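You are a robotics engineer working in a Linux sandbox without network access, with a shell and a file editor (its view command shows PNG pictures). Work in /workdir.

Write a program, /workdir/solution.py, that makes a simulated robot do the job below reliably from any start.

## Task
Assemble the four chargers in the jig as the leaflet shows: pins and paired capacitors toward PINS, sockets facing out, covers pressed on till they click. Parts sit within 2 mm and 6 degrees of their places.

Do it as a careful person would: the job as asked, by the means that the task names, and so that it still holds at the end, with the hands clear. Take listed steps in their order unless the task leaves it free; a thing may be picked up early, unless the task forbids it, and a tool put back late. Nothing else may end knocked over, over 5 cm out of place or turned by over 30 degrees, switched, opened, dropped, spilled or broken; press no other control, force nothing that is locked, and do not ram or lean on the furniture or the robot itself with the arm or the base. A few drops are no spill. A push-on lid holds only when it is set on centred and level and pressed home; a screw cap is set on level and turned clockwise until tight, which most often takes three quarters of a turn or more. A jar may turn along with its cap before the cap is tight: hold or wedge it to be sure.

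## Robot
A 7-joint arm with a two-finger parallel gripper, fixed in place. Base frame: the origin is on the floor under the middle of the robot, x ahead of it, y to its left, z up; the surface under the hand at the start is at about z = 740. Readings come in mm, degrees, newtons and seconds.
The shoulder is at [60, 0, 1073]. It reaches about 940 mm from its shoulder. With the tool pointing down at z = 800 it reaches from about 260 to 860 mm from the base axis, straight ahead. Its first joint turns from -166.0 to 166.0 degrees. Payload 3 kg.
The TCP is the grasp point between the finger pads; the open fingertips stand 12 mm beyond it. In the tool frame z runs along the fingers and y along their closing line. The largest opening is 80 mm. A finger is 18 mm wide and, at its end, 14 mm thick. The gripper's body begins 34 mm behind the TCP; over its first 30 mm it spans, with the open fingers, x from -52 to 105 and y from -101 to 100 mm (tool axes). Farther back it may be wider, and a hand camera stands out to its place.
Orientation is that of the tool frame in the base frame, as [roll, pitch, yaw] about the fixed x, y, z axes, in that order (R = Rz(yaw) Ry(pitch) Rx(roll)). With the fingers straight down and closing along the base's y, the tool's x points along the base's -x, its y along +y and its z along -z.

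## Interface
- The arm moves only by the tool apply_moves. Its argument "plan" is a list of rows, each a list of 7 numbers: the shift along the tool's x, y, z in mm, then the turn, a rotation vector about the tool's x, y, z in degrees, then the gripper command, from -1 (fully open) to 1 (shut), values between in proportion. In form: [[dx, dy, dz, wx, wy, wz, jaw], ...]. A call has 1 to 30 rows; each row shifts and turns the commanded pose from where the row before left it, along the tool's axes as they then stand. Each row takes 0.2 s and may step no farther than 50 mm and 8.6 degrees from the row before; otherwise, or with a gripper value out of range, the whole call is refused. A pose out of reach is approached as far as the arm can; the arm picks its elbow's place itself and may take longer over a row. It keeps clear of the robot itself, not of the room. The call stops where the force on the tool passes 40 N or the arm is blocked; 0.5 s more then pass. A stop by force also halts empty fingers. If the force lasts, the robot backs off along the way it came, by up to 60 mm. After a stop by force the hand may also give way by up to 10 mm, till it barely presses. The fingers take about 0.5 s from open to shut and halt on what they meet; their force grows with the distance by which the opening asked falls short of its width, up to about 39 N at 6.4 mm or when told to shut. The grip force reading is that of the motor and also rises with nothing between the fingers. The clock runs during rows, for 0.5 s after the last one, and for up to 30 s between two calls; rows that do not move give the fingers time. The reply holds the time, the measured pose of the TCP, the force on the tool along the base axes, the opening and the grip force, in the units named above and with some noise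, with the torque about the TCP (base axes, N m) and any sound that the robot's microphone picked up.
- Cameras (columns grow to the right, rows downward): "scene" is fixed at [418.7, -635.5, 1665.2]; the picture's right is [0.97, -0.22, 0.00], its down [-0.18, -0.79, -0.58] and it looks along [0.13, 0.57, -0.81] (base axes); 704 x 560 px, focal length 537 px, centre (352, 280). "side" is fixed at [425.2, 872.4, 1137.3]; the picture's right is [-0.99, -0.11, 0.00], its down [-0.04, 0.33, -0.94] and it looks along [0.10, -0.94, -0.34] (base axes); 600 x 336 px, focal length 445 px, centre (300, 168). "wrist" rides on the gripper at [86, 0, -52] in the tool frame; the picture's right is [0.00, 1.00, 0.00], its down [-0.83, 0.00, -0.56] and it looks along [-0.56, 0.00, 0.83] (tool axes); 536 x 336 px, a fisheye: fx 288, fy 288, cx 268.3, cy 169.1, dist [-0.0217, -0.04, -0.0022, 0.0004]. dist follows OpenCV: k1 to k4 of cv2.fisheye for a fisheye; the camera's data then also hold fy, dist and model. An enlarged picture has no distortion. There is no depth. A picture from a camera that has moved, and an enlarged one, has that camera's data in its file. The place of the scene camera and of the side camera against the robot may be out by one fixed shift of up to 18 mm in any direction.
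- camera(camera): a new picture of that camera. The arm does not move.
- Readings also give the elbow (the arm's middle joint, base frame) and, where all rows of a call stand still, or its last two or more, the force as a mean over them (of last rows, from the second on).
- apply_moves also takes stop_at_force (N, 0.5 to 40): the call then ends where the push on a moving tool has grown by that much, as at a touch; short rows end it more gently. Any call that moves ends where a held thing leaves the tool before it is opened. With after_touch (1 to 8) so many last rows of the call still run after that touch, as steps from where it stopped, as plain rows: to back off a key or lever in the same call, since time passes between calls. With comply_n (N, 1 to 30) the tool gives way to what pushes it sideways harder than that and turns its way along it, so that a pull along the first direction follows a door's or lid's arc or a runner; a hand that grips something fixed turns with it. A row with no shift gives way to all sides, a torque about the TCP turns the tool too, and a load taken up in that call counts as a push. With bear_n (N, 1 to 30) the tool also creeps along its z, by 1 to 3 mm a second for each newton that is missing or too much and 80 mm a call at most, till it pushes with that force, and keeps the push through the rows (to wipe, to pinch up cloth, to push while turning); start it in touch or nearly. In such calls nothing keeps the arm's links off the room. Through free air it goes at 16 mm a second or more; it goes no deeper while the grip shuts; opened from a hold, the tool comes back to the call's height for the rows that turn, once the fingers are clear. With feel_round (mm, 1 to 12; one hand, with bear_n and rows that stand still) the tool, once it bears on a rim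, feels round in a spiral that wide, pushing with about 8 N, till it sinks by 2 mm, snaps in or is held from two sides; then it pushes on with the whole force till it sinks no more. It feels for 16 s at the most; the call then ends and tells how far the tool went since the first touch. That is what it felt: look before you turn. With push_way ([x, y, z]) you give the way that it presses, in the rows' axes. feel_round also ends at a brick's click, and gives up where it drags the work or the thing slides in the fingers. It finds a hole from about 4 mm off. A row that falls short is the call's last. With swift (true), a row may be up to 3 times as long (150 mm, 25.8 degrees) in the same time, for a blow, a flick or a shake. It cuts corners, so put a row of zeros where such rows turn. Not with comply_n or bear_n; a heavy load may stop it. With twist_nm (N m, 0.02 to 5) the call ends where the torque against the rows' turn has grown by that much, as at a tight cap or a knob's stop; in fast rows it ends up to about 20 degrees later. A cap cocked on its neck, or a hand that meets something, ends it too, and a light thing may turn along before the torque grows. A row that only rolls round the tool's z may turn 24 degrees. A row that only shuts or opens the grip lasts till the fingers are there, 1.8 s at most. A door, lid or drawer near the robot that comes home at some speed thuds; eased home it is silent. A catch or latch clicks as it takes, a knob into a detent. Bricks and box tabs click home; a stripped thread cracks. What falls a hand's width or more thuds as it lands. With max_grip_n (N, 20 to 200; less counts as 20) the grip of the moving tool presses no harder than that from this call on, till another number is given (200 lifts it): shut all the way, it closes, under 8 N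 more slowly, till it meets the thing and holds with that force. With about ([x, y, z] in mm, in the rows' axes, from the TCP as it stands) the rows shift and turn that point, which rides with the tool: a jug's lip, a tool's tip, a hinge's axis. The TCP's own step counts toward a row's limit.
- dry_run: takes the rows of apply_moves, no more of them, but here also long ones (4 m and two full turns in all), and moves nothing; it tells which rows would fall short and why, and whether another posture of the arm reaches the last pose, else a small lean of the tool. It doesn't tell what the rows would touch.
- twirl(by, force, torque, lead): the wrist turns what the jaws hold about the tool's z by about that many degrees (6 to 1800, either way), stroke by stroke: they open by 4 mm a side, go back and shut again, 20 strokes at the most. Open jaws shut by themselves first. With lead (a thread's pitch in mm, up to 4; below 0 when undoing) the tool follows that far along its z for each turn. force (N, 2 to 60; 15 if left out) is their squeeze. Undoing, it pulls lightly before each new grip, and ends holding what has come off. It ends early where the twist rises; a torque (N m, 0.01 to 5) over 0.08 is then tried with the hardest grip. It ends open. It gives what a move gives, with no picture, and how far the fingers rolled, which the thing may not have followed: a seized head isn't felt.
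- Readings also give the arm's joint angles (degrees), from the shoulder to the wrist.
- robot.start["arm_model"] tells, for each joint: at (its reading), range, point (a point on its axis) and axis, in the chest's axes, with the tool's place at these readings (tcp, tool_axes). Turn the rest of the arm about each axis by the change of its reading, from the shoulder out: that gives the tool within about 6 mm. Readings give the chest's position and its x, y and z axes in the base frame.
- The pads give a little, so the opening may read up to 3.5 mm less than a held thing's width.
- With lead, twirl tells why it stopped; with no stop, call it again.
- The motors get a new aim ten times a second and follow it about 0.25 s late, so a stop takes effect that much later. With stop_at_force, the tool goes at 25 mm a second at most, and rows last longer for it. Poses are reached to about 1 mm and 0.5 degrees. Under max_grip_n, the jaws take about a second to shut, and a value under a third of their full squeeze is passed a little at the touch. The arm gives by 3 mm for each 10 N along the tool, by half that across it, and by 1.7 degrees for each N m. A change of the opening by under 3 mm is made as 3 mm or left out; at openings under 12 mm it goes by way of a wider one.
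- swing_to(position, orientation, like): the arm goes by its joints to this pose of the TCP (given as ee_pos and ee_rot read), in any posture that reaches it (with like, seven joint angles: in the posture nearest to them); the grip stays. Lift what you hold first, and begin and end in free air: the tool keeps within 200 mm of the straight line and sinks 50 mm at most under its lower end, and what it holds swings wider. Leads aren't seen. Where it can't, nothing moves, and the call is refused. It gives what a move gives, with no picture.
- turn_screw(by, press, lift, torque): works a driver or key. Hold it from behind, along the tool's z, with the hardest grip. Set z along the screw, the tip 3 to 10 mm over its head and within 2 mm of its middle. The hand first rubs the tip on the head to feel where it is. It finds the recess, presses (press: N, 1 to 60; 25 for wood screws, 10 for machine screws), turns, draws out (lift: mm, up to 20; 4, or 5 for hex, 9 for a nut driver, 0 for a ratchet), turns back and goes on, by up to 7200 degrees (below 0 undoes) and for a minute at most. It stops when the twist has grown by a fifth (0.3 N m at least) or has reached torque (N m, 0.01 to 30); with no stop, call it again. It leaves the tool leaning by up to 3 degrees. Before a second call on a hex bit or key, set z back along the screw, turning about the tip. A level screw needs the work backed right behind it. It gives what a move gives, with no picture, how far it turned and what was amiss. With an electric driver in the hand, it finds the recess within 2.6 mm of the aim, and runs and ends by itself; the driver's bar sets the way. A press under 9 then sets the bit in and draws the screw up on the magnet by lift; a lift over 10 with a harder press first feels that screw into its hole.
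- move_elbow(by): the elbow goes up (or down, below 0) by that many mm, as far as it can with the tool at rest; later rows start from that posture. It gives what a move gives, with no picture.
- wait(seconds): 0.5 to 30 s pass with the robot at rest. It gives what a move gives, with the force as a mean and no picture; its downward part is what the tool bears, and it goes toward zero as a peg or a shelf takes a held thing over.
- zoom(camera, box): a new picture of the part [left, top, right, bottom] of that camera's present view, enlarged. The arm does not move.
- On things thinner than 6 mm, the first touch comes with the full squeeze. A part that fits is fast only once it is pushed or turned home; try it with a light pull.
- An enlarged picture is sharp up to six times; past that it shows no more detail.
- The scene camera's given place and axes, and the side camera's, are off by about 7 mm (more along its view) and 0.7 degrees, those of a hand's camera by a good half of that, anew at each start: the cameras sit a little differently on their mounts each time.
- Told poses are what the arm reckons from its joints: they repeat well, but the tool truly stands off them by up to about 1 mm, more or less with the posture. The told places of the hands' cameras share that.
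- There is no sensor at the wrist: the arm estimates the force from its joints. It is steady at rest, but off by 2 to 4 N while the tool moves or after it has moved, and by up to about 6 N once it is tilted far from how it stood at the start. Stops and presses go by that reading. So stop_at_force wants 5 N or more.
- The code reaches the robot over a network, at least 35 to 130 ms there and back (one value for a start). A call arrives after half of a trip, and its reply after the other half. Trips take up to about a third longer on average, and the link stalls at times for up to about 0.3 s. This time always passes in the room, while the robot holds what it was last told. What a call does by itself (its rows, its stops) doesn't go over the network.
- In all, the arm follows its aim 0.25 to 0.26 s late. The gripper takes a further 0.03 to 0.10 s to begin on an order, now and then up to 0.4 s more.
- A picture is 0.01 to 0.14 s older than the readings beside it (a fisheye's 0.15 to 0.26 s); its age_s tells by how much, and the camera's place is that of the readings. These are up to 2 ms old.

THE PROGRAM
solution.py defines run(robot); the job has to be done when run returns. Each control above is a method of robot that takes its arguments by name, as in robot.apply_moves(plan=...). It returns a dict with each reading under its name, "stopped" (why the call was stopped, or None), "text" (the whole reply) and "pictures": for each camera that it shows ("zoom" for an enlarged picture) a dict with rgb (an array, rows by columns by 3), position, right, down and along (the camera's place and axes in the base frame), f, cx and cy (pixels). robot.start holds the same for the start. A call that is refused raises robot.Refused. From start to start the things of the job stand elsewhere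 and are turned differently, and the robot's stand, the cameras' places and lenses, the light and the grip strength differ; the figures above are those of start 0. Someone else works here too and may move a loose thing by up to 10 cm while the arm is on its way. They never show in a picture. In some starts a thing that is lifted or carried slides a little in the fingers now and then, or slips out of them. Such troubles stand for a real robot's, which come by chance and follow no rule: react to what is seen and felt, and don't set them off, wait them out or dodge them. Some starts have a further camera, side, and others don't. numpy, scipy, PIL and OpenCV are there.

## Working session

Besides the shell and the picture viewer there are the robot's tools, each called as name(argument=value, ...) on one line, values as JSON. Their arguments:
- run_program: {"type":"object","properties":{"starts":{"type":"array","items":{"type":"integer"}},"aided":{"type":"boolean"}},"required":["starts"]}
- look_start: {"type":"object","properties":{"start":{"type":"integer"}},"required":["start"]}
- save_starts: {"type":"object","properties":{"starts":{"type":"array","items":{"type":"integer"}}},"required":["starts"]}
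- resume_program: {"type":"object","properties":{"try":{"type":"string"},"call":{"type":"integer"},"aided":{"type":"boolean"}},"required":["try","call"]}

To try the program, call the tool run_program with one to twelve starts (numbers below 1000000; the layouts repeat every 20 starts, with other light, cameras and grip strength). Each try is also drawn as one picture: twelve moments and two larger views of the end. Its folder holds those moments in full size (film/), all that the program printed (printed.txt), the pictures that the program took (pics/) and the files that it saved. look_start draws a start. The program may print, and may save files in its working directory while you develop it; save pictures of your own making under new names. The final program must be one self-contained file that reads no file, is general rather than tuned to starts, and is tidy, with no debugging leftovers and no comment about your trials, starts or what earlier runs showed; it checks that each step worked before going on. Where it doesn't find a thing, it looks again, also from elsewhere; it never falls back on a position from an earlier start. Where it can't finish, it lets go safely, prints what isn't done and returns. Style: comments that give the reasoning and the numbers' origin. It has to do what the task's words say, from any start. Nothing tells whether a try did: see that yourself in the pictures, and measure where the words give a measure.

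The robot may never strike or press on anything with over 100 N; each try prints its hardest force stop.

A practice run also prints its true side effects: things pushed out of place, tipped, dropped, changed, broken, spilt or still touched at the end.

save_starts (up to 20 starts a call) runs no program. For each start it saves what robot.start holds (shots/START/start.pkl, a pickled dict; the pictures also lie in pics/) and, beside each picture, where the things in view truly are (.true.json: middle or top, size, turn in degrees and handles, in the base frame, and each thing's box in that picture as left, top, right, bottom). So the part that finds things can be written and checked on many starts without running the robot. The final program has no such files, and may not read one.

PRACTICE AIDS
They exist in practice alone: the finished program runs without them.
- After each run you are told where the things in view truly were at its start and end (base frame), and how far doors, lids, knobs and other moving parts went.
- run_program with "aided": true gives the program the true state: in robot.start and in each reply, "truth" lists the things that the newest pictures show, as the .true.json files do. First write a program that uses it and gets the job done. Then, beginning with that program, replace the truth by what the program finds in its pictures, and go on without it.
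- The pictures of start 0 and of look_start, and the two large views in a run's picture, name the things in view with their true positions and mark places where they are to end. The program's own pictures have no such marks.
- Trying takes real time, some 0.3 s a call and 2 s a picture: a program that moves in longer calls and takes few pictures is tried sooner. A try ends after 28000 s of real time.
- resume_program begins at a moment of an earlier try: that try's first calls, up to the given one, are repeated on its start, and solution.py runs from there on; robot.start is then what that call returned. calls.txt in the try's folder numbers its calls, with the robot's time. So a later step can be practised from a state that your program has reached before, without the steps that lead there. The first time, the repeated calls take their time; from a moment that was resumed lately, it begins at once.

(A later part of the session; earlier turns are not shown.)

```bash
cd /workdir/dev; cat p9_job.py
```

```text
# ---------------------------------------------------------------------------
# The job
# ---------------------------------------------------------------------------

TABLE = 740.0       # about; a touch on the jig tells it exactly
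EMPTY = 5.0         # an opening under this holds nothing: no part is gripped by less than 7 mm


class Job:
    def __init__(self, robot):
        self.arm = Arm(robot)
        self.jig = self.survey = None
        self.surveys = 0
        self.loose = []                             # the parts that lie about
        self.nests = [[] for _ in NESTS]            # the parts in each nest, in the order they went in
        self.held = None                            # the part in the fingers; its frame is in the tool's
        self.last = None                            # the part last reached for or let go of
        self.fresh = None                           # a part that has just been measured from several sides
        self.failed = []                            # grasps that went wrong in the present step

    @property
    def table(self):
        return self.jig[2, 3] - PLATE

    def bodies(self, but=None):
        return [(JIG, self.jig)] + [p.body for p in itertools.chain(*self.nests, self.loose) if p is not but]

    def around(self, place, but=None):
        """The bodies near enough to hide part of a thing at this place."""
        return [(shape, frame) for shape, frame in self.bodies(but) if norm(frame[:2, 3] - place[:2]) < shape.radius + 80]

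    def ground(self, but=None):
        return Ground(self.survey.sheet, self.bodies(but), self.survey.fixtures)

    def missing(self):
        return [step[colour] for colour, nest in zip(COLOURS, self.nests) for step in STEPS[len(nest):]]

    # Finding one's way about

    def find_jig(self):
        arm = self.arm
        ahead = arm.bearing(arm.tool[:3, 3])
        for aside in (0, 30, -30, 60, -60):
            arm.go(arm.lookout(ahead + aside, 440, TABLE + 380, 0, 20), opening=0, rest=2)
            score, jig = spot_jig(arm.zoom(30, 160, 506, 180), TABLE + PLATE)
            # The guides match at 0.9 where the jig is in full view; anything else stays under 0.6.
            if score < 0.6 or arm.strain(arm.viewing(jig[:3, 3], arm.bearing(jig[:3, 3]), 20, 330)) > 20:
                continue
            arm.go(arm.viewing(jig[:3, 3], arm.bearing(jig[:3, 3]), 20, 330), rest=2)
            view = arm.look(box_round(JIG, jig, 30))
            jig = fit([view], JIG, spot_jig(view, TABLE + PLATE)[1], (2, 2, 2, 1e-4, 1e-4, 1), (), BLUE).frame
            views = []
            for heading, pitch in ((180, 0), (90, 0), (0, -10), (-80, 0), (0, 25)):
                arm.go(arm.viewing(jig[:3, 3], arm.bearing(jig[:3, 3]) + heading, pitch, 200), rest=2)
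                views.append(arm.look(carry(jig, rect(-70, 80, -80, 80, 0))))
            jig, _, support = calibrate(views, reconcile(views, jig), 5)
            if support > 0.6:
                jig[2, 3] = self.touch_plate(jig)
                self.jig, arm.mount, _ = calibrate(views, jig, 1e-3)
                return
        raise Trouble("the jig was not found")

    def touch_plate(self, jig):
        """The plate's height, felt with shut fingers between nests 2 and 3."""
        arm = self.arm
        on_plate = hand_pose(jig[:3, 3] + (0, 0, FINGERTIP), yaw_of(jig))
        arm.go(raised(on_plate, 60), raised(on_plate, 20), rest=1)
        arm.go(raised(on_plate, 6), step=5, rest=1)
        # Pictures give the height to 2 mm. A tool that stays 1.5 mm behind its aim presses with 4 N.
        depth = 2
        for _ in range(6):
            if arm.move(raised(on_plate, -depth), step=1, rest=2):
                if arm.tool[2, 3] > arm.aim[2, 3] + 1.5:
                    break
                depth += 2
        height = arm.tool[2, 3] - FINGERTIP
        arm.go(raised(on_plate, 200))
        return height

    def look_round(self):
        """Finds the parts that are still to go in, from three arcs of views 300 mm over the table."""
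        arm, views = self.arm, []
        # A new look is taken from other places than the last.
        ahead = arm.bearing(self.jig[:3, 3]) + (0, 6, -6)[self.surveys % 3]
        self.surveys += 1
        if self.survey:
            self.travel(arm.lookout(ahead - 51, 380, self.table + 300, 0, 20))
        for distance, heading, pitch, bearings in ((380, 0, 20, (-51, -17, 17, 51)), (620, 0, 15, (39, 13, -13, -39)),
                                                   (830, 180, 10, (-40, -20, 0, 20, 40))):
            for bearing in bearings:
                arm.go(arm.lookout(ahead + bearing, distance, self.table + 300, heading, pitch), step=50, opening=0, rest=2)
                views += [arm.zoom(14, 140, 288, 150), arm.zoom(248, 140, 522, 150)]
        self.survey = Survey(views, self.jig, self.missing())
        self.loose = list(self.survey.parts)

    def search(self, kind, place):
        """Looks closely from five sides for a part near this place, in any posture. Gives it, or None."""
        arm, ground, views = self.arm, self.ground(), []
        spot = np.r_[place[:2], self.table + 10]
        for heading, pitch in ((-90, 0), (0, 30), (0, -5), (90, 0), (180, 0)):
            ways = [arm.viewing(spot, arm.bearing(spot) + share * heading, pitch + more, distance)
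                    for share in (1, 0.7, 0.4) for distance in (220, 280) for more in (0, 20)]
            for tool in ways:
                if awkward(arm, ground, tool) + ground.crowding(raised(tool, -25), 0) < 4:
                    self.travel(tool, 0)
                    views.append(arm.look(spot + rect(-100, 100, -100, 100, 0)))
                    break
        frame = hunt(views, kind, spot, self.survey.sheet, self.bodies()) if len(views) > 1 else None
        if frame is None:
            return None
        self.fresh = Part(kind, frame)
        self.loose.append(self.fresh)
        self.survey.explain(self.fresh)
        return self.fresh

    def travel(self, target, opening=None):
        """Lifts the hand, takes it over the target by the lowest clear way, and lowers it there."""
        arm, ground = self.arm, self.ground()
        opening = arm.opening if opening is None else opening
        points = np.vstack([HAND, finger_points(arm.width if self.held else max(opening, arm.width))])
        if self.held:
            surface = self.held.kind.skin
            points = np.vstack([points, carry(self.held.frame, surface[::len(surface) // 200])])
        lift, *rest = plan_route(arm, ground, points, arm.aim, target)
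        if lift[2, 3] > arm.aim[2, 3] + 1:
            arm.go(lift, step=15)
        step = 30 if self.held else 50
        if rest[-1][2, 3] > target[2, 3] + 1 and ground.gap(carry(raised(target, -10), HAND)).min() < 15:
            # So near a bin or the leaflet, the hand comes down ready to stop at a touch.
            arm.go(*rest, step=step, opening=opening, rest=2)
            arm.go(target, step=5, rest=2, stop_at_force=12)
        else:
            # A pose given twice is a pause, which keeps the arm from cutting that corner.
            arm.go(*rest, rest[-1], target, step=step, opening=opening, rest=2)

    # Picking up and setting down

    def inspect(self, part):
        """Takes a close look at a part on the table; tells whether it is there, and corrects its pose."""
        view = self.arm.look(box_round(*part.body, 12))
        match = fit([view], *part.body, (2.5, 2.5, 0.5, 0.01, 0.01, 3), self.around(part.middle, part), BLUE,
                    pose(part.middle))
        if match.support > SEEN:
            part.frame = right_way_round(part.kind, [view], match.frame)
        return match.support > SEEN

    def plan(self, part, keep=0.0, limit=100):
        """The best grasp; keep: the price of turning the hand from how it stands."""
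        def extra(tool):
            turning = apart(self.arm.tool, tool)
            return turning / 200 + keep * min(1, turning / 5) + sum(max(0, 12 - apart(f, tool) / 3) for f in self.failed)

        return plan_grasp(self.arm, self.ground(part), part, extra, limit)

    def easiest(self, kind):
        """The part of this kind to take next: one that has just been in hand or found, or else the handiest."""
        parts = [part for part in self.loose if part.kind is kind]
        if not parts:
            raise Trouble("no %s can be seen" % kind.name)
        for part in (self.fresh, self.last):
            if part in parts:
                return part
        grasps = [self.plan(part, limit=RESTING) for part in parts]
        return parts[np.argmin([grasp.price if grasp else RESTING for grasp in grasps])]

    def pick_up(self, part):
        arm, looked = self.arm, None
        sure, self.last, self.fresh = part is self.fresh, part, None
        for _ in range(4):
            grasp = self.plan(part, 0 if looked is None else 6)
            if grasp is None:
                raise Trouble("the %s cannot be reached" % part.kind.name)
            if looked is not None and norm((inv(looked) @ grasp.tool)[:3, 3]) < 12 and apart(looked, grasp.tool) < 10:
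                break
            looked = grasp.tool
            self.failed.append(looked)
            self.travel(backed(looked, 45), grasp.opening)
            self.failed.pop()
            if sure:
                break
            if not self.inspect(part):
                raise Trouble("the %s is not where it was" % part.kind.name)
        self.failed.append(grasp.tool)
        arm.opening = grasp.opening
        aim = arm.steer(grasp.tool, backed, (32, 22))
        if not arm.move(aim, step=5, rest=1, stop_at_force=9) and (inv(arm.tool) @ grasp.tool)[2, 3] > 2:
            raise Trouble("the fingers met something on the way to the %s" % part.kind.name)
        arm.set_opening(0)
        if not EMPTY < arm.width < grasp.opening - 3:
            raise Trouble("the fingers missed the %s" % part.kind.name)
        self.loose.remove(part)
        # Shutting centres the part between the pads and turns it square to them.
        self.held = Part(part.kind, pose((inv(arm.tool) @ grasp.tool)[:3, 3] * (1, 0, 1)) @ inv(grasp.tool) @ part.frame)
        arm.go(raised(arm.aim, 12), step=6)
        self.check_hold()
        self.failed.pop()

    def check_hold(self):
        if self.arm.width < EMPTY:
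            raise Trouble("the %s slipped out of the fingers" % self.held.kind.name)

    def let_go(self, frame, spare):
        """Opens by spare and draws back, leaving the held part at about this pose."""
        arm = self.arm
        self.last, self.held = Part(self.held.kind, frame), None
        arm.set_opening(min(80, arm.width + spare))
        arm.go(backed(arm.aim, 45), step=15, rest=2)
        return self.last

    def set_down(self):
        """Lays the held part on a bare place where it can be taken in a better way."""
        tool, lying = plan_place(self.arm, self.ground(), self.survey.top, self.held)
        self.travel(raised(tool, 30))
        self.arm.move(raised(tool, -2), step=5, rest=1, stop_at_force=7)
        self.loose.append(self.let_go(lying, 12))

    # Putting in

    def seat(self, kind, nest):
        """Where a part of this kind belongs."""
        return (self.nests[nest][0].frame if self.nests[nest] else self.jig @ flat(0, NESTS[nest], 0)) @ kind.seat

    def seated(self, part, nest):
        """Whether a part is down in its place and level; guides, ribs and slots then hold it within 1 mm."""
        off = inv(self.seat(part.kind, nest)) @ part.frame
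        turned = min(apart(off, flat(0, 0, 0, yaw)) for yaw in (0, 180 * part.kind.either_way))
        return norm(off[:2, 3]) < 2 and abs(off[2, 3]) < 1.4 and turned < 4

    def fit_for_seating(self):
        """Whether the part can go in as it is held: by its handle, with the fingertips over the shell's rim."""
        kind, tool = self.held.kind, inv(self.held.frame)
        tips = carry(tool, finger_points(self.arm.width))[:, 2].min()
        lowest = {"shell": 0.5, "cover": 0.5}.get(kind.role, DEPTH - 0.7)
        # The pads give, so the opening reads up to 3.5 mm less than the width held.
        return (-4 < self.arm.width - kind.handle.width < 2.5 and tips > lowest and abs(tool[0, 3] - kind.handle.x) < 12
                and tool[2, 2] < -math.cos(math.radians(18)) and abs(tool[1, 1]) > math.cos(math.radians(5)))

    def line_up(self, nest, spread):
        """Looks at the held part over its nest, and gives the tool's pose at which the part is home.

        spread: how far the part may have slid, in the tool's axes.
        """
        arm, kind = self.arm, self.held.kind
        self.check_hold()
        view = arm.look(np.vstack([box_round(kind.shape, arm.tool @ self.held.frame, 6),
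                                   box_round(kind.shape, self.seat(kind, nest), 10)]))
        match = fit([view], kind.shape, arm.tool @ self.held.frame, spread, pivot=arm.tool)
        if match.support < SEEN:
            raise Trouble("the %s does not show in the fingers" % kind.name)
        held = (kind.shape, right_way_round(kind, [view], match.frame))
        self.held.frame = inv(arm.tool) @ held[1]
        return self.camera_error(view, nest, held) @ self.seat(kind, nest) @ inv(self.held.frame)

    def camera_error(self, view, nest, body):
        """How far a view has the jig from where it is; also measures the nest's shell. body hides some of both.

        A part is measured against these two in the same picture, so the camera's errors cancel.
        """
        jig = fit([view], JIG, self.jig, (1, 1, 0.5, 0.01, 0.01, 0.3), self.around(body[1][:3, 3])[1:] + [body], BLUE)
        error = jig.frame @ inv(self.jig) if jig.support > SEEN else np.eye(4)
        if self.nests[nest]:
            shell = self.nests[nest][0]
            others = [(shape, error @ frame) for shape, frame in self.around(shell.middle, shell)] + [body]
            match = fit([view], shell.kind.shape, error @ shell.frame, (0.5, 0.5, 0.2, 0.01, 0.01, 0.4), others)
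            if match.support > SEEN:
                shell.frame = inv(error) @ match.frame
        return error

    def put_in(self, nest):
        """Seats the held part. Tells whether it could; if not, the part has to be taken anew."""
        arm, kind = self.arm, self.held.kind
        if kind.either_way and self.held.frame[0, 0] > 0:
            self.held.frame = self.held.frame @ flat(0, 0, 0, 180)
        home, arm.sounds = self.seat(kind, nest) @ inv(self.held.frame), ""
        for attempt in range(3):
            for _ in range(3):
                self.travel(raised(home, kind.entry + 22))
                before, home = home, self.line_up(nest, (2.5, 0.6, 2.5, 0.5, 4, 1))
                if apart(before, home) < 30:
                    break
            if not self.fit_for_seating():
                return False
            arm.go(raised(home, kind.entry + 7), step=15, rest=2)
            home = self.line_up(nest, (1, 0.5, 1, 0.5, 1.5, 0.7))
            aim = arm.steer(home, raised, kind.entry + np.array((5.5, 4, 2.5, 1.2)))
            if self.lower(home, aim, feel=attempt > 0) and (kind.role != "cover" or self.press(aim)):
                return True
            arm.go(raised(arm.aim, kind.entry + 12), step=5)
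        return False

    def lower(self, home, aim, feel):
        """Lowers the part into its place by small steps, and tells whether it went all the way."""
        arm, kind = self.arm, self.held.kind
        for height in (kind.entry - 2, kind.entry - 4.5, 2 if kind.role == "cover" else -1.2):
            arm.move(raised(aim, height), step=1.5, rest=1, stop_at_force=14)
            self.check_hold()
            # The arm gives by 0.4 mm a newton, so a tool that stays behind its aim rests on something.
            if arm.tool[2, 3] - home[2, 3] > max(height, 0) + 1.6:
                if not feel:
                    return False
                arm.move(rest=2, bear_n=10, feel_round=3)
                arm.aim = arm.tool
                return arm.tool[2, 3] - home[2, 3] < (3 if kind.role == "cover" else 1.2)
        return True

    def press(self, aim):
        """Presses a cover till it clicks: that takes 22 N, or an aim 9 mm too deep; the arm stops at 40 N."""
        arm = self.arm
        for depth in (10.5, 13):
            if "snap" not in arm.sounds:
                arm.move(raised(aim, -depth), step=1.5, rest=2)
        return "snap" in arm.sounds

    def release(self, nest):
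        """Takes the load off, lets go, and looks whether the part sits as it should; a cover has clicked."""
        arm, kind = self.arm, self.held.kind
        # On a board, one finger opens across the shell's wall, so it is first lifted 1 mm clear of that.
        rise = 1.0 if kind.role == "board" else -0.3
        arm.move(pose((*arm.aim[:2, 3], arm.tool[2, 3] + rise), arm.aim[:3, :3]), step=4, rest=1)
        part = self.let_go(self.seat(kind, nest), 8)
        if kind.role != "cover":
            view = arm.look(box_round(kind.shape, part.frame, 25))
            error = self.camera_error(view, nest, part.body)
            match = fit([view], kind.shape, error @ part.frame, (1, 1, 0.7, 1, 1, 1), self.around(part.middle))
            if match.support < SEEN or not self.seated(Part(kind, inv(error) @ match.frame), nest):
                raise Trouble("the %s does not sit in its place" % kind.name)
        self.nests[nest].append(part)
        self.last = None

    def add(self, kind, nest):
        """Fetches a part of this kind and seats it, by way of the table where the first grip will not do."""
        for _ in range(4):
            self.pick_up(self.easiest(kind))
            if self.fit_for_seating() and self.put_in(nest):
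                return self.release(nest)
            self.set_down()
        raise Trouble("the %s would not go in" % kind.name)

    # When something has gone wrong

    def free_hand(self):
        """Leaves the hand empty and clear, and notes where the part that it had may be."""
        arm = self.arm
        if self.held:
            # The arm runs on for a third of a second after a slip, so the part lies a little way back.
            back = (arm.came_from - arm.tool)[:3, 3]
            fallen = Part(self.held.kind, pose(unit(back) * min(30, norm(back))) @ arm.tool @ self.held.frame)
            arm.move(rest=4)                # fingers that have lost their part need a moment to shut
            if arm.width > EMPTY:
                arm.move(raised(arm.aim, 15), step=5, rest=1)
                return self.set_down()
            self.last, self.held = fallen, None
        elif arm.opening == 0 and arm.width > EMPTY:
            arm.set_opening(min(80, arm.width + 10))
        arm.move(raised(arm.aim, 40), step=10, rest=1)

    def recover(self, kind, nest):
        """Finds a part of this kind anew: near where it last was, then on the whole table, then on the jig."""
        self.free_hand()
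        part, last, self.last = None, self.last, None
        if last:
            self.loose = [other for other in self.loose if other is not last]
            part = self.search(kind, last.middle)
        if not part:
            self.look_round()
            on_jig = carry(self.jig, [(0, y, 0) for y in (90, -90)])
            for place in [*self.survey.strays(kind)[:3], *on_jig]:
                if [other.kind for other in self.loose].count(kind) < self.missing().count(kind):
                    part = self.search(kind, place)
        if part and kind.role != "cover" and self.seated(part, nest):
            self.loose.remove(part)
            self.nests[nest].append(Part(kind, self.seat(kind, nest)))

    def persist(self, kind, nest):
        """Gets a part of this kind into the nest, with up to eight goes."""
        self.failed, self.arm.bumped = [], False
        count = len(self.nests[nest])
        for attempt in range(8):
            try:
                if attempt:
                    self.recover(kind, nest)
                if len(self.nests[nest]) == count:
                    self.add(kind, nest)
                return
            except (Trouble, self.arm.robot.Refused) as trouble:
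                print("Nest %d: %s." % (nest + 1, trouble))
        self.free_hand()

    def work(self):
        self.find_jig()
        self.look_round()
        for number, step in enumerate(STEPS):
            for nest, colour in enumerate(COLOURS):
                # A nest that lacks a part is left open.
                if len(self.nests[nest]) == number:
                    self.persist(step[colour], nest)

    def finish(self):
        """Lets go of whatever is still held, on the table if it can, and lifts the hand clear."""
        arm = self.arm
        with contextlib.suppress(Trouble, arm.robot.Refused):
            self.free_hand()
        arm.set_opening(80)
        arm.move(raised(arm.aim, 100))
        for number, (colour, nest) in enumerate(zip(COLOURS, self.nests), 1):
            lacking = ", ".join(step[colour].name for step in STEPS[len(nest):])
            print("Nest %d: %s." % (number, "not done, it lacks " + lacking if lacking else "assembled"))


def run(robot):
    job = Job(robot)
    try:
        job.work()
    except (Trouble, robot.Refused) as trouble:
        print("Giving up: %s." % trouble)
    finally:
        job.finish()
```

```bash
cd /workdir/dev; cat zdbg.py zdrop.py env.py th.py hv.py ed.py rep.sh ends.py tp.py; ls /workdir /workdir/runs
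```

```text
# ---- development hooks (not part of the final program) ----
import pickle as _pk, sys as _sys, time as _time, traceback as _tb
np.set_printoptions(suppress=True,precision=2,linewidth=200)
_N=[0]; _JOB=[None]; _CALL=[0]
def f6(F): return ' '.join('%.1f'%v for v in np.r_[F[:3,3],turn_of(F)])
def _log(*a):
    print('[%d %.0f]'%(_CALL[0],_JOB[0].arm.reply['time']),*a,file=_LOG,flush=True)
_LOG=None
def _draw(view,shape,frame,others,ground):
    im=view.rgb[...,::-1].copy()
    p,a,_=shape.samples(max(.5,3*view.grain(carry(frame,shape.middle)))); p,a=carry(frame,p),a@frame[:3,:3].T
    ok=view.holds(view.project(p),4); p,a=p[ok],a[ok]
    for u,v in view.project(p[visible_edges(view.place,p,a,[(shape,frame),view.hand,*others],ground)[0]]): im[int(round(v)),int(round(u))]=(0,255,0)
    return im
def _plain(v): return dict(rgb=cv2.imencode('.png',v.rgb)[1],f=v.f,centre=v.centre,told=v.told,tool=v.hand[1],width=getattr(v,'width',0))
_fit=fit
def fit(views,shape,frame,spread,others=(),ground=ANY,pivot=None):
    m=_fit(views,shape,frame,spread,others,ground,pivot); who=_sys._getframe(1).f_code.co_name
    if who in('inspect','line_up','release','find_jig','camera_error','review'):
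        _N[0]+=1; tag=who+('_jig' if shape is JIG else '')+('_hold' if who=='line_up' and pivot is not None else '')
        _log('   fit',_N[0],tag,'%.2f'%m.support,'|',f6(inv(frame)@m.frame))
        if who!='camera_error' or m.support<.5: cv2.imwrite('f%03d_%s.jpg'%(_N[0],tag),_draw(views[0],shape,m.frame,others,ground))
        if m.support<.55 or tag in('inspect','line_up_hold') and shape.radius<30: _pk.dump(dict(view=_plain(views[0]),mount=_JOB[0].arm.mount,solids=shape.solids,frame=frame,end=m.frame,pivot=pivot,spread=spread,others=[(s.solids,f) for s,f in others],ground=ground),open('f%03d.pkl'%_N[0],'wb'))
    if who=='refined': _H[1]=m
    return m
def _wrap(cls,name,after=None,before=None):
    f=getattr(cls,name)
    def g(self,*a,**k):
        if before: before(self,*a,**k)
        r=f(self,*a,**k)
        if after: after(self,r,*a,**k)
        return r
    setattr(cls,name,g)
def _init(self,r,robot):
    global _LOG
    _JOB[0]=self; _LOG=open('log.txt','w')
_wrap(Job,'__init__',_init)
def _note(self,reply):
    _CALL[0]+=1
    if reply.get('stopped') or 'out of reach' in reply['text'] or reply.get('heard'): _log('  !',str(reply.get('stopped'))[:50],reply.get('heard') or '','OOR' if 'out of reach' in reply['text'] else '',reply['width'],np.round(reply['ee_pos']))
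_wrap(Arm,'note',before=_note)
def _moved(self,r,*t,**k):
    e=inv(self.aim)@self.tool; who=_sys._getframe(2).f_code.co_name
    if who in('lower','press','touch_plate','set_down') or norm(e[:3,3])>2 or norm(turn_of(e))>.8: _log('    mv',who,'z %.1f'%self.tool[2,3],'err',(self.tool[:3,3]-self.aim[:3,3]).round(1),'%.1f'%norm(turn_of(e)),'F',self.reply['force'],self.width)
_wrap(Arm,'move',_moved)
def _zoom(s,v,*a):
    v.width=s.width; _CALL[0]+=1
_wrap(Arm,'zoom',_zoom)
_wrap(Arm,'steer',lambda s,r,home,way,h:_log('   steered',(s.tool[:3,3]-way(home,h[-1])[:3,3]).round(2),turn_of(s.tool@inv(home)).round(2)))
_wrap(Job,'find_jig',lambda s,r:_log('jig',f6(s.jig),'mount',f6(s.arm.mount)))
def _state(s): return dict(jig=s.jig,mount=s.arm.mount,loose=[(p.kind.name,p.frame) for p in s.loose],nests=[[(p.kind.name,p.frame) for p in n] for n in s.nests])
def _sv(s,r):
    _log('survey',len(s.loose),'of',len(s.missing()),[k.name for k in (collections.Counter(s.missing())-collections.Counter(p.kind for p in s.loose)).elements()])
    _pk.dump(dict(survey=[_plain(v) for v in s.survey.views],**_state(s)),open('survey%d.pkl'%s.surveys,'wb'))
_wrap(Job,'look_round',_sv)
_wrap(Job,'persist',before=lambda s,k,n:_log('== ',k.name,n+1))
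def _lean(T):
    u=T[2,:3]; return 'pitch %.0f roll %.0f'%(math.degrees(math.atan2(u[0],-u[2])),math.degrees(math.asin(u[1])))
_G=[None]; _pg=plan_grasp
def plan_grasp(*a):
    _G[0]=_pg(*a); return _G[0]
_st=Arm.steer
def _pre(s,home,way,h):
    if way is backed:
        g=_G[0]; p=_JOB[0].last; r=inv(p.frame)@g.tool
        _log(' PINCH' if g.price>=RESTING else ' grip',p.middle.round(),'price %.0f'%g.price,'at',r[:3,3].round(),'line %.0f'%wrap(math.degrees(math.atan2(-r[0,1],r[1,1])),180),_lean(g.tool),'w %.0f'%g.width)
_wrap(Arm,'steer',before=_pre)
_wrap(Job,'pick_up',lambda s,r,p:_log('  picked w',s.arm.width))
_wrap(Job,'set_down',lambda s,r:_log(' SET DOWN',f6(s.last.frame),_lean(s.arm.tool)))
_wrap(Job,'lower',lambda s,r,home,*a,**k:_log(' lowered' if r else ' JAMMED',(s.arm.tool[:3,3]-home[:3,3]).round(1)))
_print=print
def print(*a,**k):
    if 'file' not in k and _LOG: _log('SAY',*a)
    _print(*a,**k)
_H=[0,None]; _hunt=hunt
def hunt(views,kind,place,sheet,bodies):
    _H[0]+=1; _H[1]=None; t=_time.time(); s=_JOB[0]; F=_hunt(views,kind,place,sheet,bodies)
    _pk.dump(dict(kind=kind.name,at=pose(place),found=F,survey=[_plain(v) for v in views],**_state(s)),open('hunt%d.pkl'%_H[0],'wb'))
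    _log('HUNT',_H[0],kind.name,len(views),'views',None if F is None else ('off',(carry(F,kind.shape.middle)-place).round(),'up',F[:3,2].round(2)),_H[1] and '%.2f'%_H[1].support,'%.0fs'%(_time.time()-t))
    return F

# ---- forced drops (development only) ----
class _Dropper:
    def __init__(s,robot):
        s.r=robot; s.rng=np.random.default_rng(int(abs(robot.start['pictures']['wrist']['rgb'].astype(int).sum()))%2**31); s.done=set(); s.plan={}
    def __getattr__(s,k): return getattr(s.r,k)
    def apply_moves(s,plan,**o):
        j=_JOB[0]; f=_sys._getframe(1); names=[]
        while f: names.append(f.f_code.co_name); f=f.f_back
        key=sum(map(len,j.nests))
        if j.held and key not in s.done and not o and j.arm.opening==0:
            far=sum(norm(r[:3]) for r in plan)
            p=DROP_P if 'travel' in names and far>60 else DROP_NEAR if 'put_in' in names and 'travel' not in names and 'press' not in names else 0
            if s.rng.random()<p:
                s.done.add(key); moving=[i for i,r in enumerate(plan) if norm(r[:3])>0]or[0]; k=int(s.rng.choice(moving[len(moving)//3:]))
                rows=[list(r) for r in plan[:k+2]]
                for r in rows[k:]: r[6]=1-min(80,j.arm.width+5)/40
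                s.r.apply_moves(plan=rows); r=s.r.apply_moves(plan=[[0,0,0,0,0,0,1]]*3); _CALL[0]+=1
                r['stopped']='DROP forced'; return r
        return s.r.apply_moves(plan=plan,**o)
DROP_P,DROP_NEAR=.55,.04
_run=run
def run(robot): _run(_Dropper(robot))
import sys,os,glob,pickle,json,time
sys.path.insert(0,'/workdir/dev')
for _p in sorted(glob.glob('/workdir/dev/p[0-9]_*.py')): exec(compile(open(_p).read(),_p,'exec'))
from mont import mont
np.set_printoptions(suppress=True,precision=2,linewidth=160)
def f6(F): return np.r_[F[:3,3],turn_of(F)].round(2).tolist()
def mkview(d,mount,width=0):
    v=View.__new__(View); v.rgb=cv2.imdecode(d['rgb'],1); v.f=d['f']; v.centre=d['centre']; v.told=d['told']; v.frame=v.told@mount
    v.soft=cv2.GaussianBlur(v.rgb.astype(np.float32),(0,0),0.8); v.hand=(fingers(d.get('width',width)),d['tool']); return v
def load(run):
    D=pickle.load(open(glob.glob(f'/workdir/runs/{run}*/survey.pkl')[0],'rb')); m=D['mount']
    return D['jig'],m,mkview(D['wide'],m),[mkview(d,m) for d in D['cal']],[mkview(d,m) for d in D['survey']]
def draw(view,shape,frame,others=(),ground=ANY,im=None,col=(0,255,0),up=1):
    if im is None: im=cv2.resize(view.rgb[...,::-1].copy(),None,fx=up,fy=up,interpolation=cv2.INTER_CUBIC)
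    p,a,_=shape.samples(max(.5,3*view.grain(carry(frame,shape.middle)))); p,a=carry(frame,p),a@frame[:3,:3].T
    ok=view.holds(view.project(p),4); p,a=p[ok],a[ok]
    for u,v in (view.project(p[visible_edges(view.place,p,a,[(shape,frame),view.hand,*others],ground)[0]])+.5)*up-.5: im[int(round(v)),int(round(u))]=col
    return im
def truth(i):
    T={}
    for f in glob.glob(f'/workdir/shots/{i%20}/pics/*.true.json'):
        for t in json.load(open(f))['things']: T[(t['name'],tuple(t['centre']))]=t
    return list(T.values())
def load2(run,k=1):
    D=pickle.load(open(glob.glob(f'/workdir/runs/{run}*/survey{k}.pkl')[0],'rb')); m=D['mount']
    return D['jig'],m,[mkview(d,m) for d in D['survey']],D
def crops(S,P,n=6,r=45,size=220):
    out=[]
    for v in best_views(S,np.array(P,float),n):
        c=v.project(np.array(P,float)); h=r/v.grain(np.array(P,float)); M=np.array([[size/2/h,0,size/2-c[0]*size/2/h],[0,size/2/h,size/2-c[1]*size/2/h]])
        out.append(cv2.warpAffine(v.rgb[...,::-1].copy(),M,(size,size),flags=cv2.INTER_CUBIC))
    return out
ALL={k.name:k for st in STEPS for k in st.values()}
class _R: pass
def mkarm(n=0):
    r=_R(); r.start=pickle.load(open(f'/workdir/shots/{n%20}/start.pkl','rb')); return Arm(r)
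def resurvey(run,k=1):
    jig,m,S,D=load2(run,k); nests=[[Part(ALL[n],f) for n,f in N] for N in D['nests']]
    want=[st[c] for c,N in zip(COLOURS,nests) for st in STEPS[len(N):]]
    sv=Survey(S,jig,want); return jig,sv,nests
from env import *
def loadh(f):
    D=pickle.load(open(f,'rb')); V=[mkview(d,D['mount']) for d in D['survey']]; jig=D['jig']
    B=[(JIG,jig)]+[(ALL[n].shape,F) for n,F in D['loose']+sum(D['nests'],[])]
    return D,V,ALL[D['kind']],Sheet(jig@flat(0,0,-PLATE),(-330,-700),(480,700),2.0),B
def overlay(V,kind,F,B,n=3,size=200):
    out=[]
    for v in V[:n]:
        im=draw(v,kind.shape,F,B,BLUE,up=2); P=carry(F,kind.shape.middle); c=v.project(P)*2+.5; h=2*(kind.shape.radius+8)/v.grain(P)
        out.append(cv2.warpAffine(im,np.array([[size/2/h,0,size/2-c[0]*size/2/h],[0,size/2/h,size/2-c[1]*size/2/h]]),(size,size),flags=cv2.INTER_AREA))
    return out
if __name__=='__main__':
    D,V,kind,sheet,B=loadh('/workdir/runs/018_start24/drop2.pkl'); t=time.time(); W=postures(kind); print(W.axes.shape,W.shown.sum(1).mean(),time.time()-t)
    F=hunt(V,kind,D['at'][:3,3],sheet,B); print(time.time()-t,F is not None and f6(F))
    ims=overlay(V,kind,F,B,4) if F is not None else []
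    jig,sv,nests=resurvey('016_start0',2); kind=ALL['round pin block']; P=np.array([704,-167,753.]); V=best_views(sv.views,P,4); B=[(JIG,jig)]+[p.body for p in sv.parts+sum(nests,[])]
    t=time.time(); F=hunt(V,kind,P+(30,20,0),sv.sheet,B); print(time.time()-t,F is not None and f6(F))
    ims+=overlay(V,kind,F,B,4) if F is not None else []
    mont(ims,4,'/workdir/pics/a.png')
from th import *
ims=[]; size=int(os.environ.get('S',300)); R=float(os.environ.get('R',60)); N=int(os.environ.get('N',3))
for a in sys.argv[1:]:
    run,n=a.split(':'); D,V,kind,sheet,B=loadh(glob.glob(f'/workdir/runs/{run}*/hunt{n}.pkl')[0]); F=D['found']
    P=D['at'][:3,3] if F is None else carry(F,kind.shape.middle)
    for v in (V+V)[:N]:
        im=draw(v,kind.shape,F,B,BLUE,up=2) if F is not None else cv2.resize(v.rgb[...,::-1],None,fx=2,fy=2); c=v.project(P)*2+.5; h=2*(R if F is not None else 100)/v.grain(P)
        ims.append(cv2.warpAffine(im,np.array([[size/2/h,0,size/2-c[0]*size/2/h],[0,size/2/h,size/2-c[1]*size/2/h]]),(size,size),flags=cv2.INTER_AREA))
mont(ims,int(os.environ.get('C',N)),'/workdir/pics/a.png')
def sub(f,old,new):
    s=open(f).read(); assert s.count(old)==1,(f,old,s.count(old)); open(f,'w').write(s.replace(old,new))
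def between(f,a,b,new):
    s=open(f).read(); i=s.index(a); j=s.index(b,i) if b else len(s); open(f,'w').write(s[:i]+new+s[j:])
#!/bin/bash
# short report of runs: rep.sh 018
for d in /workdir/runs/$1*; do echo "## $(basename $d)"; grep -h 'SAY\|JAMMED\|  ! \|survey\|PINCH\|HUNT\|DROP' $d/log.txt | grep -v 'None snap\|assembled\|survey 20 of 20' | cut -c1-${2:-150}; awk '/ fit /{ if ($6+0<0.48 && $5!~/jig/ && $5!="line_up") print }' $d/log.txt | cut -c1-100; echo "   done: $(grep -c assembled $d/printed.txt)"; done
import sys,glob,cv2,numpy as np
from mont import mont
ims=[]
for d in sorted(glob.glob('/workdir/runs/%s*'%sys.argv[1])):
    im=cv2.imread(sorted(glob.glob(d+'/film/*'))[-1]); h,w=im.shape[:2]
    im=cv2.resize(im,(500,int(500*h/w)),interpolation=cv2.INTER_AREA); cv2.putText(im,d.split('_')[-1],(5,20),0,.6,(0,255,255),2); ims.append(im)
mont(ims,3,'/workdir/pics/a.png')
from env import *
def getsv(run):
    f=f'/workdir/dev/cache/{run}.pkl'
    if not os.path.exists(f):
        jig,sv,nests=resurvey(run,1); pickle.dump((jig,sv.fixtures,sv.top,[(p.kind.name,p.frame) for p in sv.parts]),open(f,'wb'))
    jig,fx,top,P=pickle.load(open(f,'rb'))
    return jig,Sheet(jig@flat(0,0,-PLATE),(-330,-700),(480,700),2.0),fx,top,[Part(ALL[n],f) for n,f in P]
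def lean(T):
    u=T[2,:3]; return 'pitch %.0f roll %.0f'%(math.degrees(math.atan2(u[0],-u[2])),math.degrees(math.asin(u[1])))
RUNS=['016_start0','018_start24','018_start25','018_start28']+[f'020_start{n}' for n in (41,43,46,47,49,50,52)]
if __name__=='__main__':
  os.makedirs('/workdir/dev/cache',exist_ok=True); arm=mkarm()
  for run in sys.argv[1:] or RUNS:
    jig,sheet,fx,top,parts=getsv(run); order=[k for st in STEPS for k in st.values()]
    parts.sort(key=lambda p:order.index(p.kind))
    for n,p in enumerate(parts):
        G=Ground(sheet,[(JIG,jig)]+[q.body for q in parts[n+1:]],fx); t=time.time(); g=plan_grasp(arm,G,p,lambda T:0); t=time.time()-t
        if g is None: print(run[-2:],p.kind.name,p.middle[:2].round(),'NONE')
        elif g.price>8:
            r=inv(p.frame)@g.tool
            print(run[-2:],p.kind.name,p.middle[:2].round(),'price %.0f'%g.price,'at',r[:3,3].round(),'line %.0f'%wrap(math.degrees(math.atan2(-r[0,1],r[1,1])),180),lean(g.tool),'w %.0f/%.0f strain %.0f crowd %.0f %.0fs'%(g.width,g.opening,arm.strain(g.tool),G.crowding(g.tool,g.opening),t))
/workdir:
dev
pics
runs
shots
solution.py
start0

/workdir/runs:
002_start0
003_start0
004_start0
005_start0
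006_start0
007_start0
008_start0
009_start0
010_start0
011_start14
012_start0
013_start24
014_start24
014_start25
014_start27
014_start28
014_start32
014_start34
015_start0
016_start0
017_start0
018_start24
018_start25
018_start28
019_start0
020_start40
020_start41
020_start42
020_start43
020_start46
020_start47
020_start49
020_start50
020_start51
020_start52
021_start64
021_start65
021_start68
021_start69
021_start70
021_start72
022_start69
023_start69
024_start68
025_start101
025_start102
025_start103
025_start106
025_start107
025_start108
026_start111
026_start112
026_start113
026_start115
```

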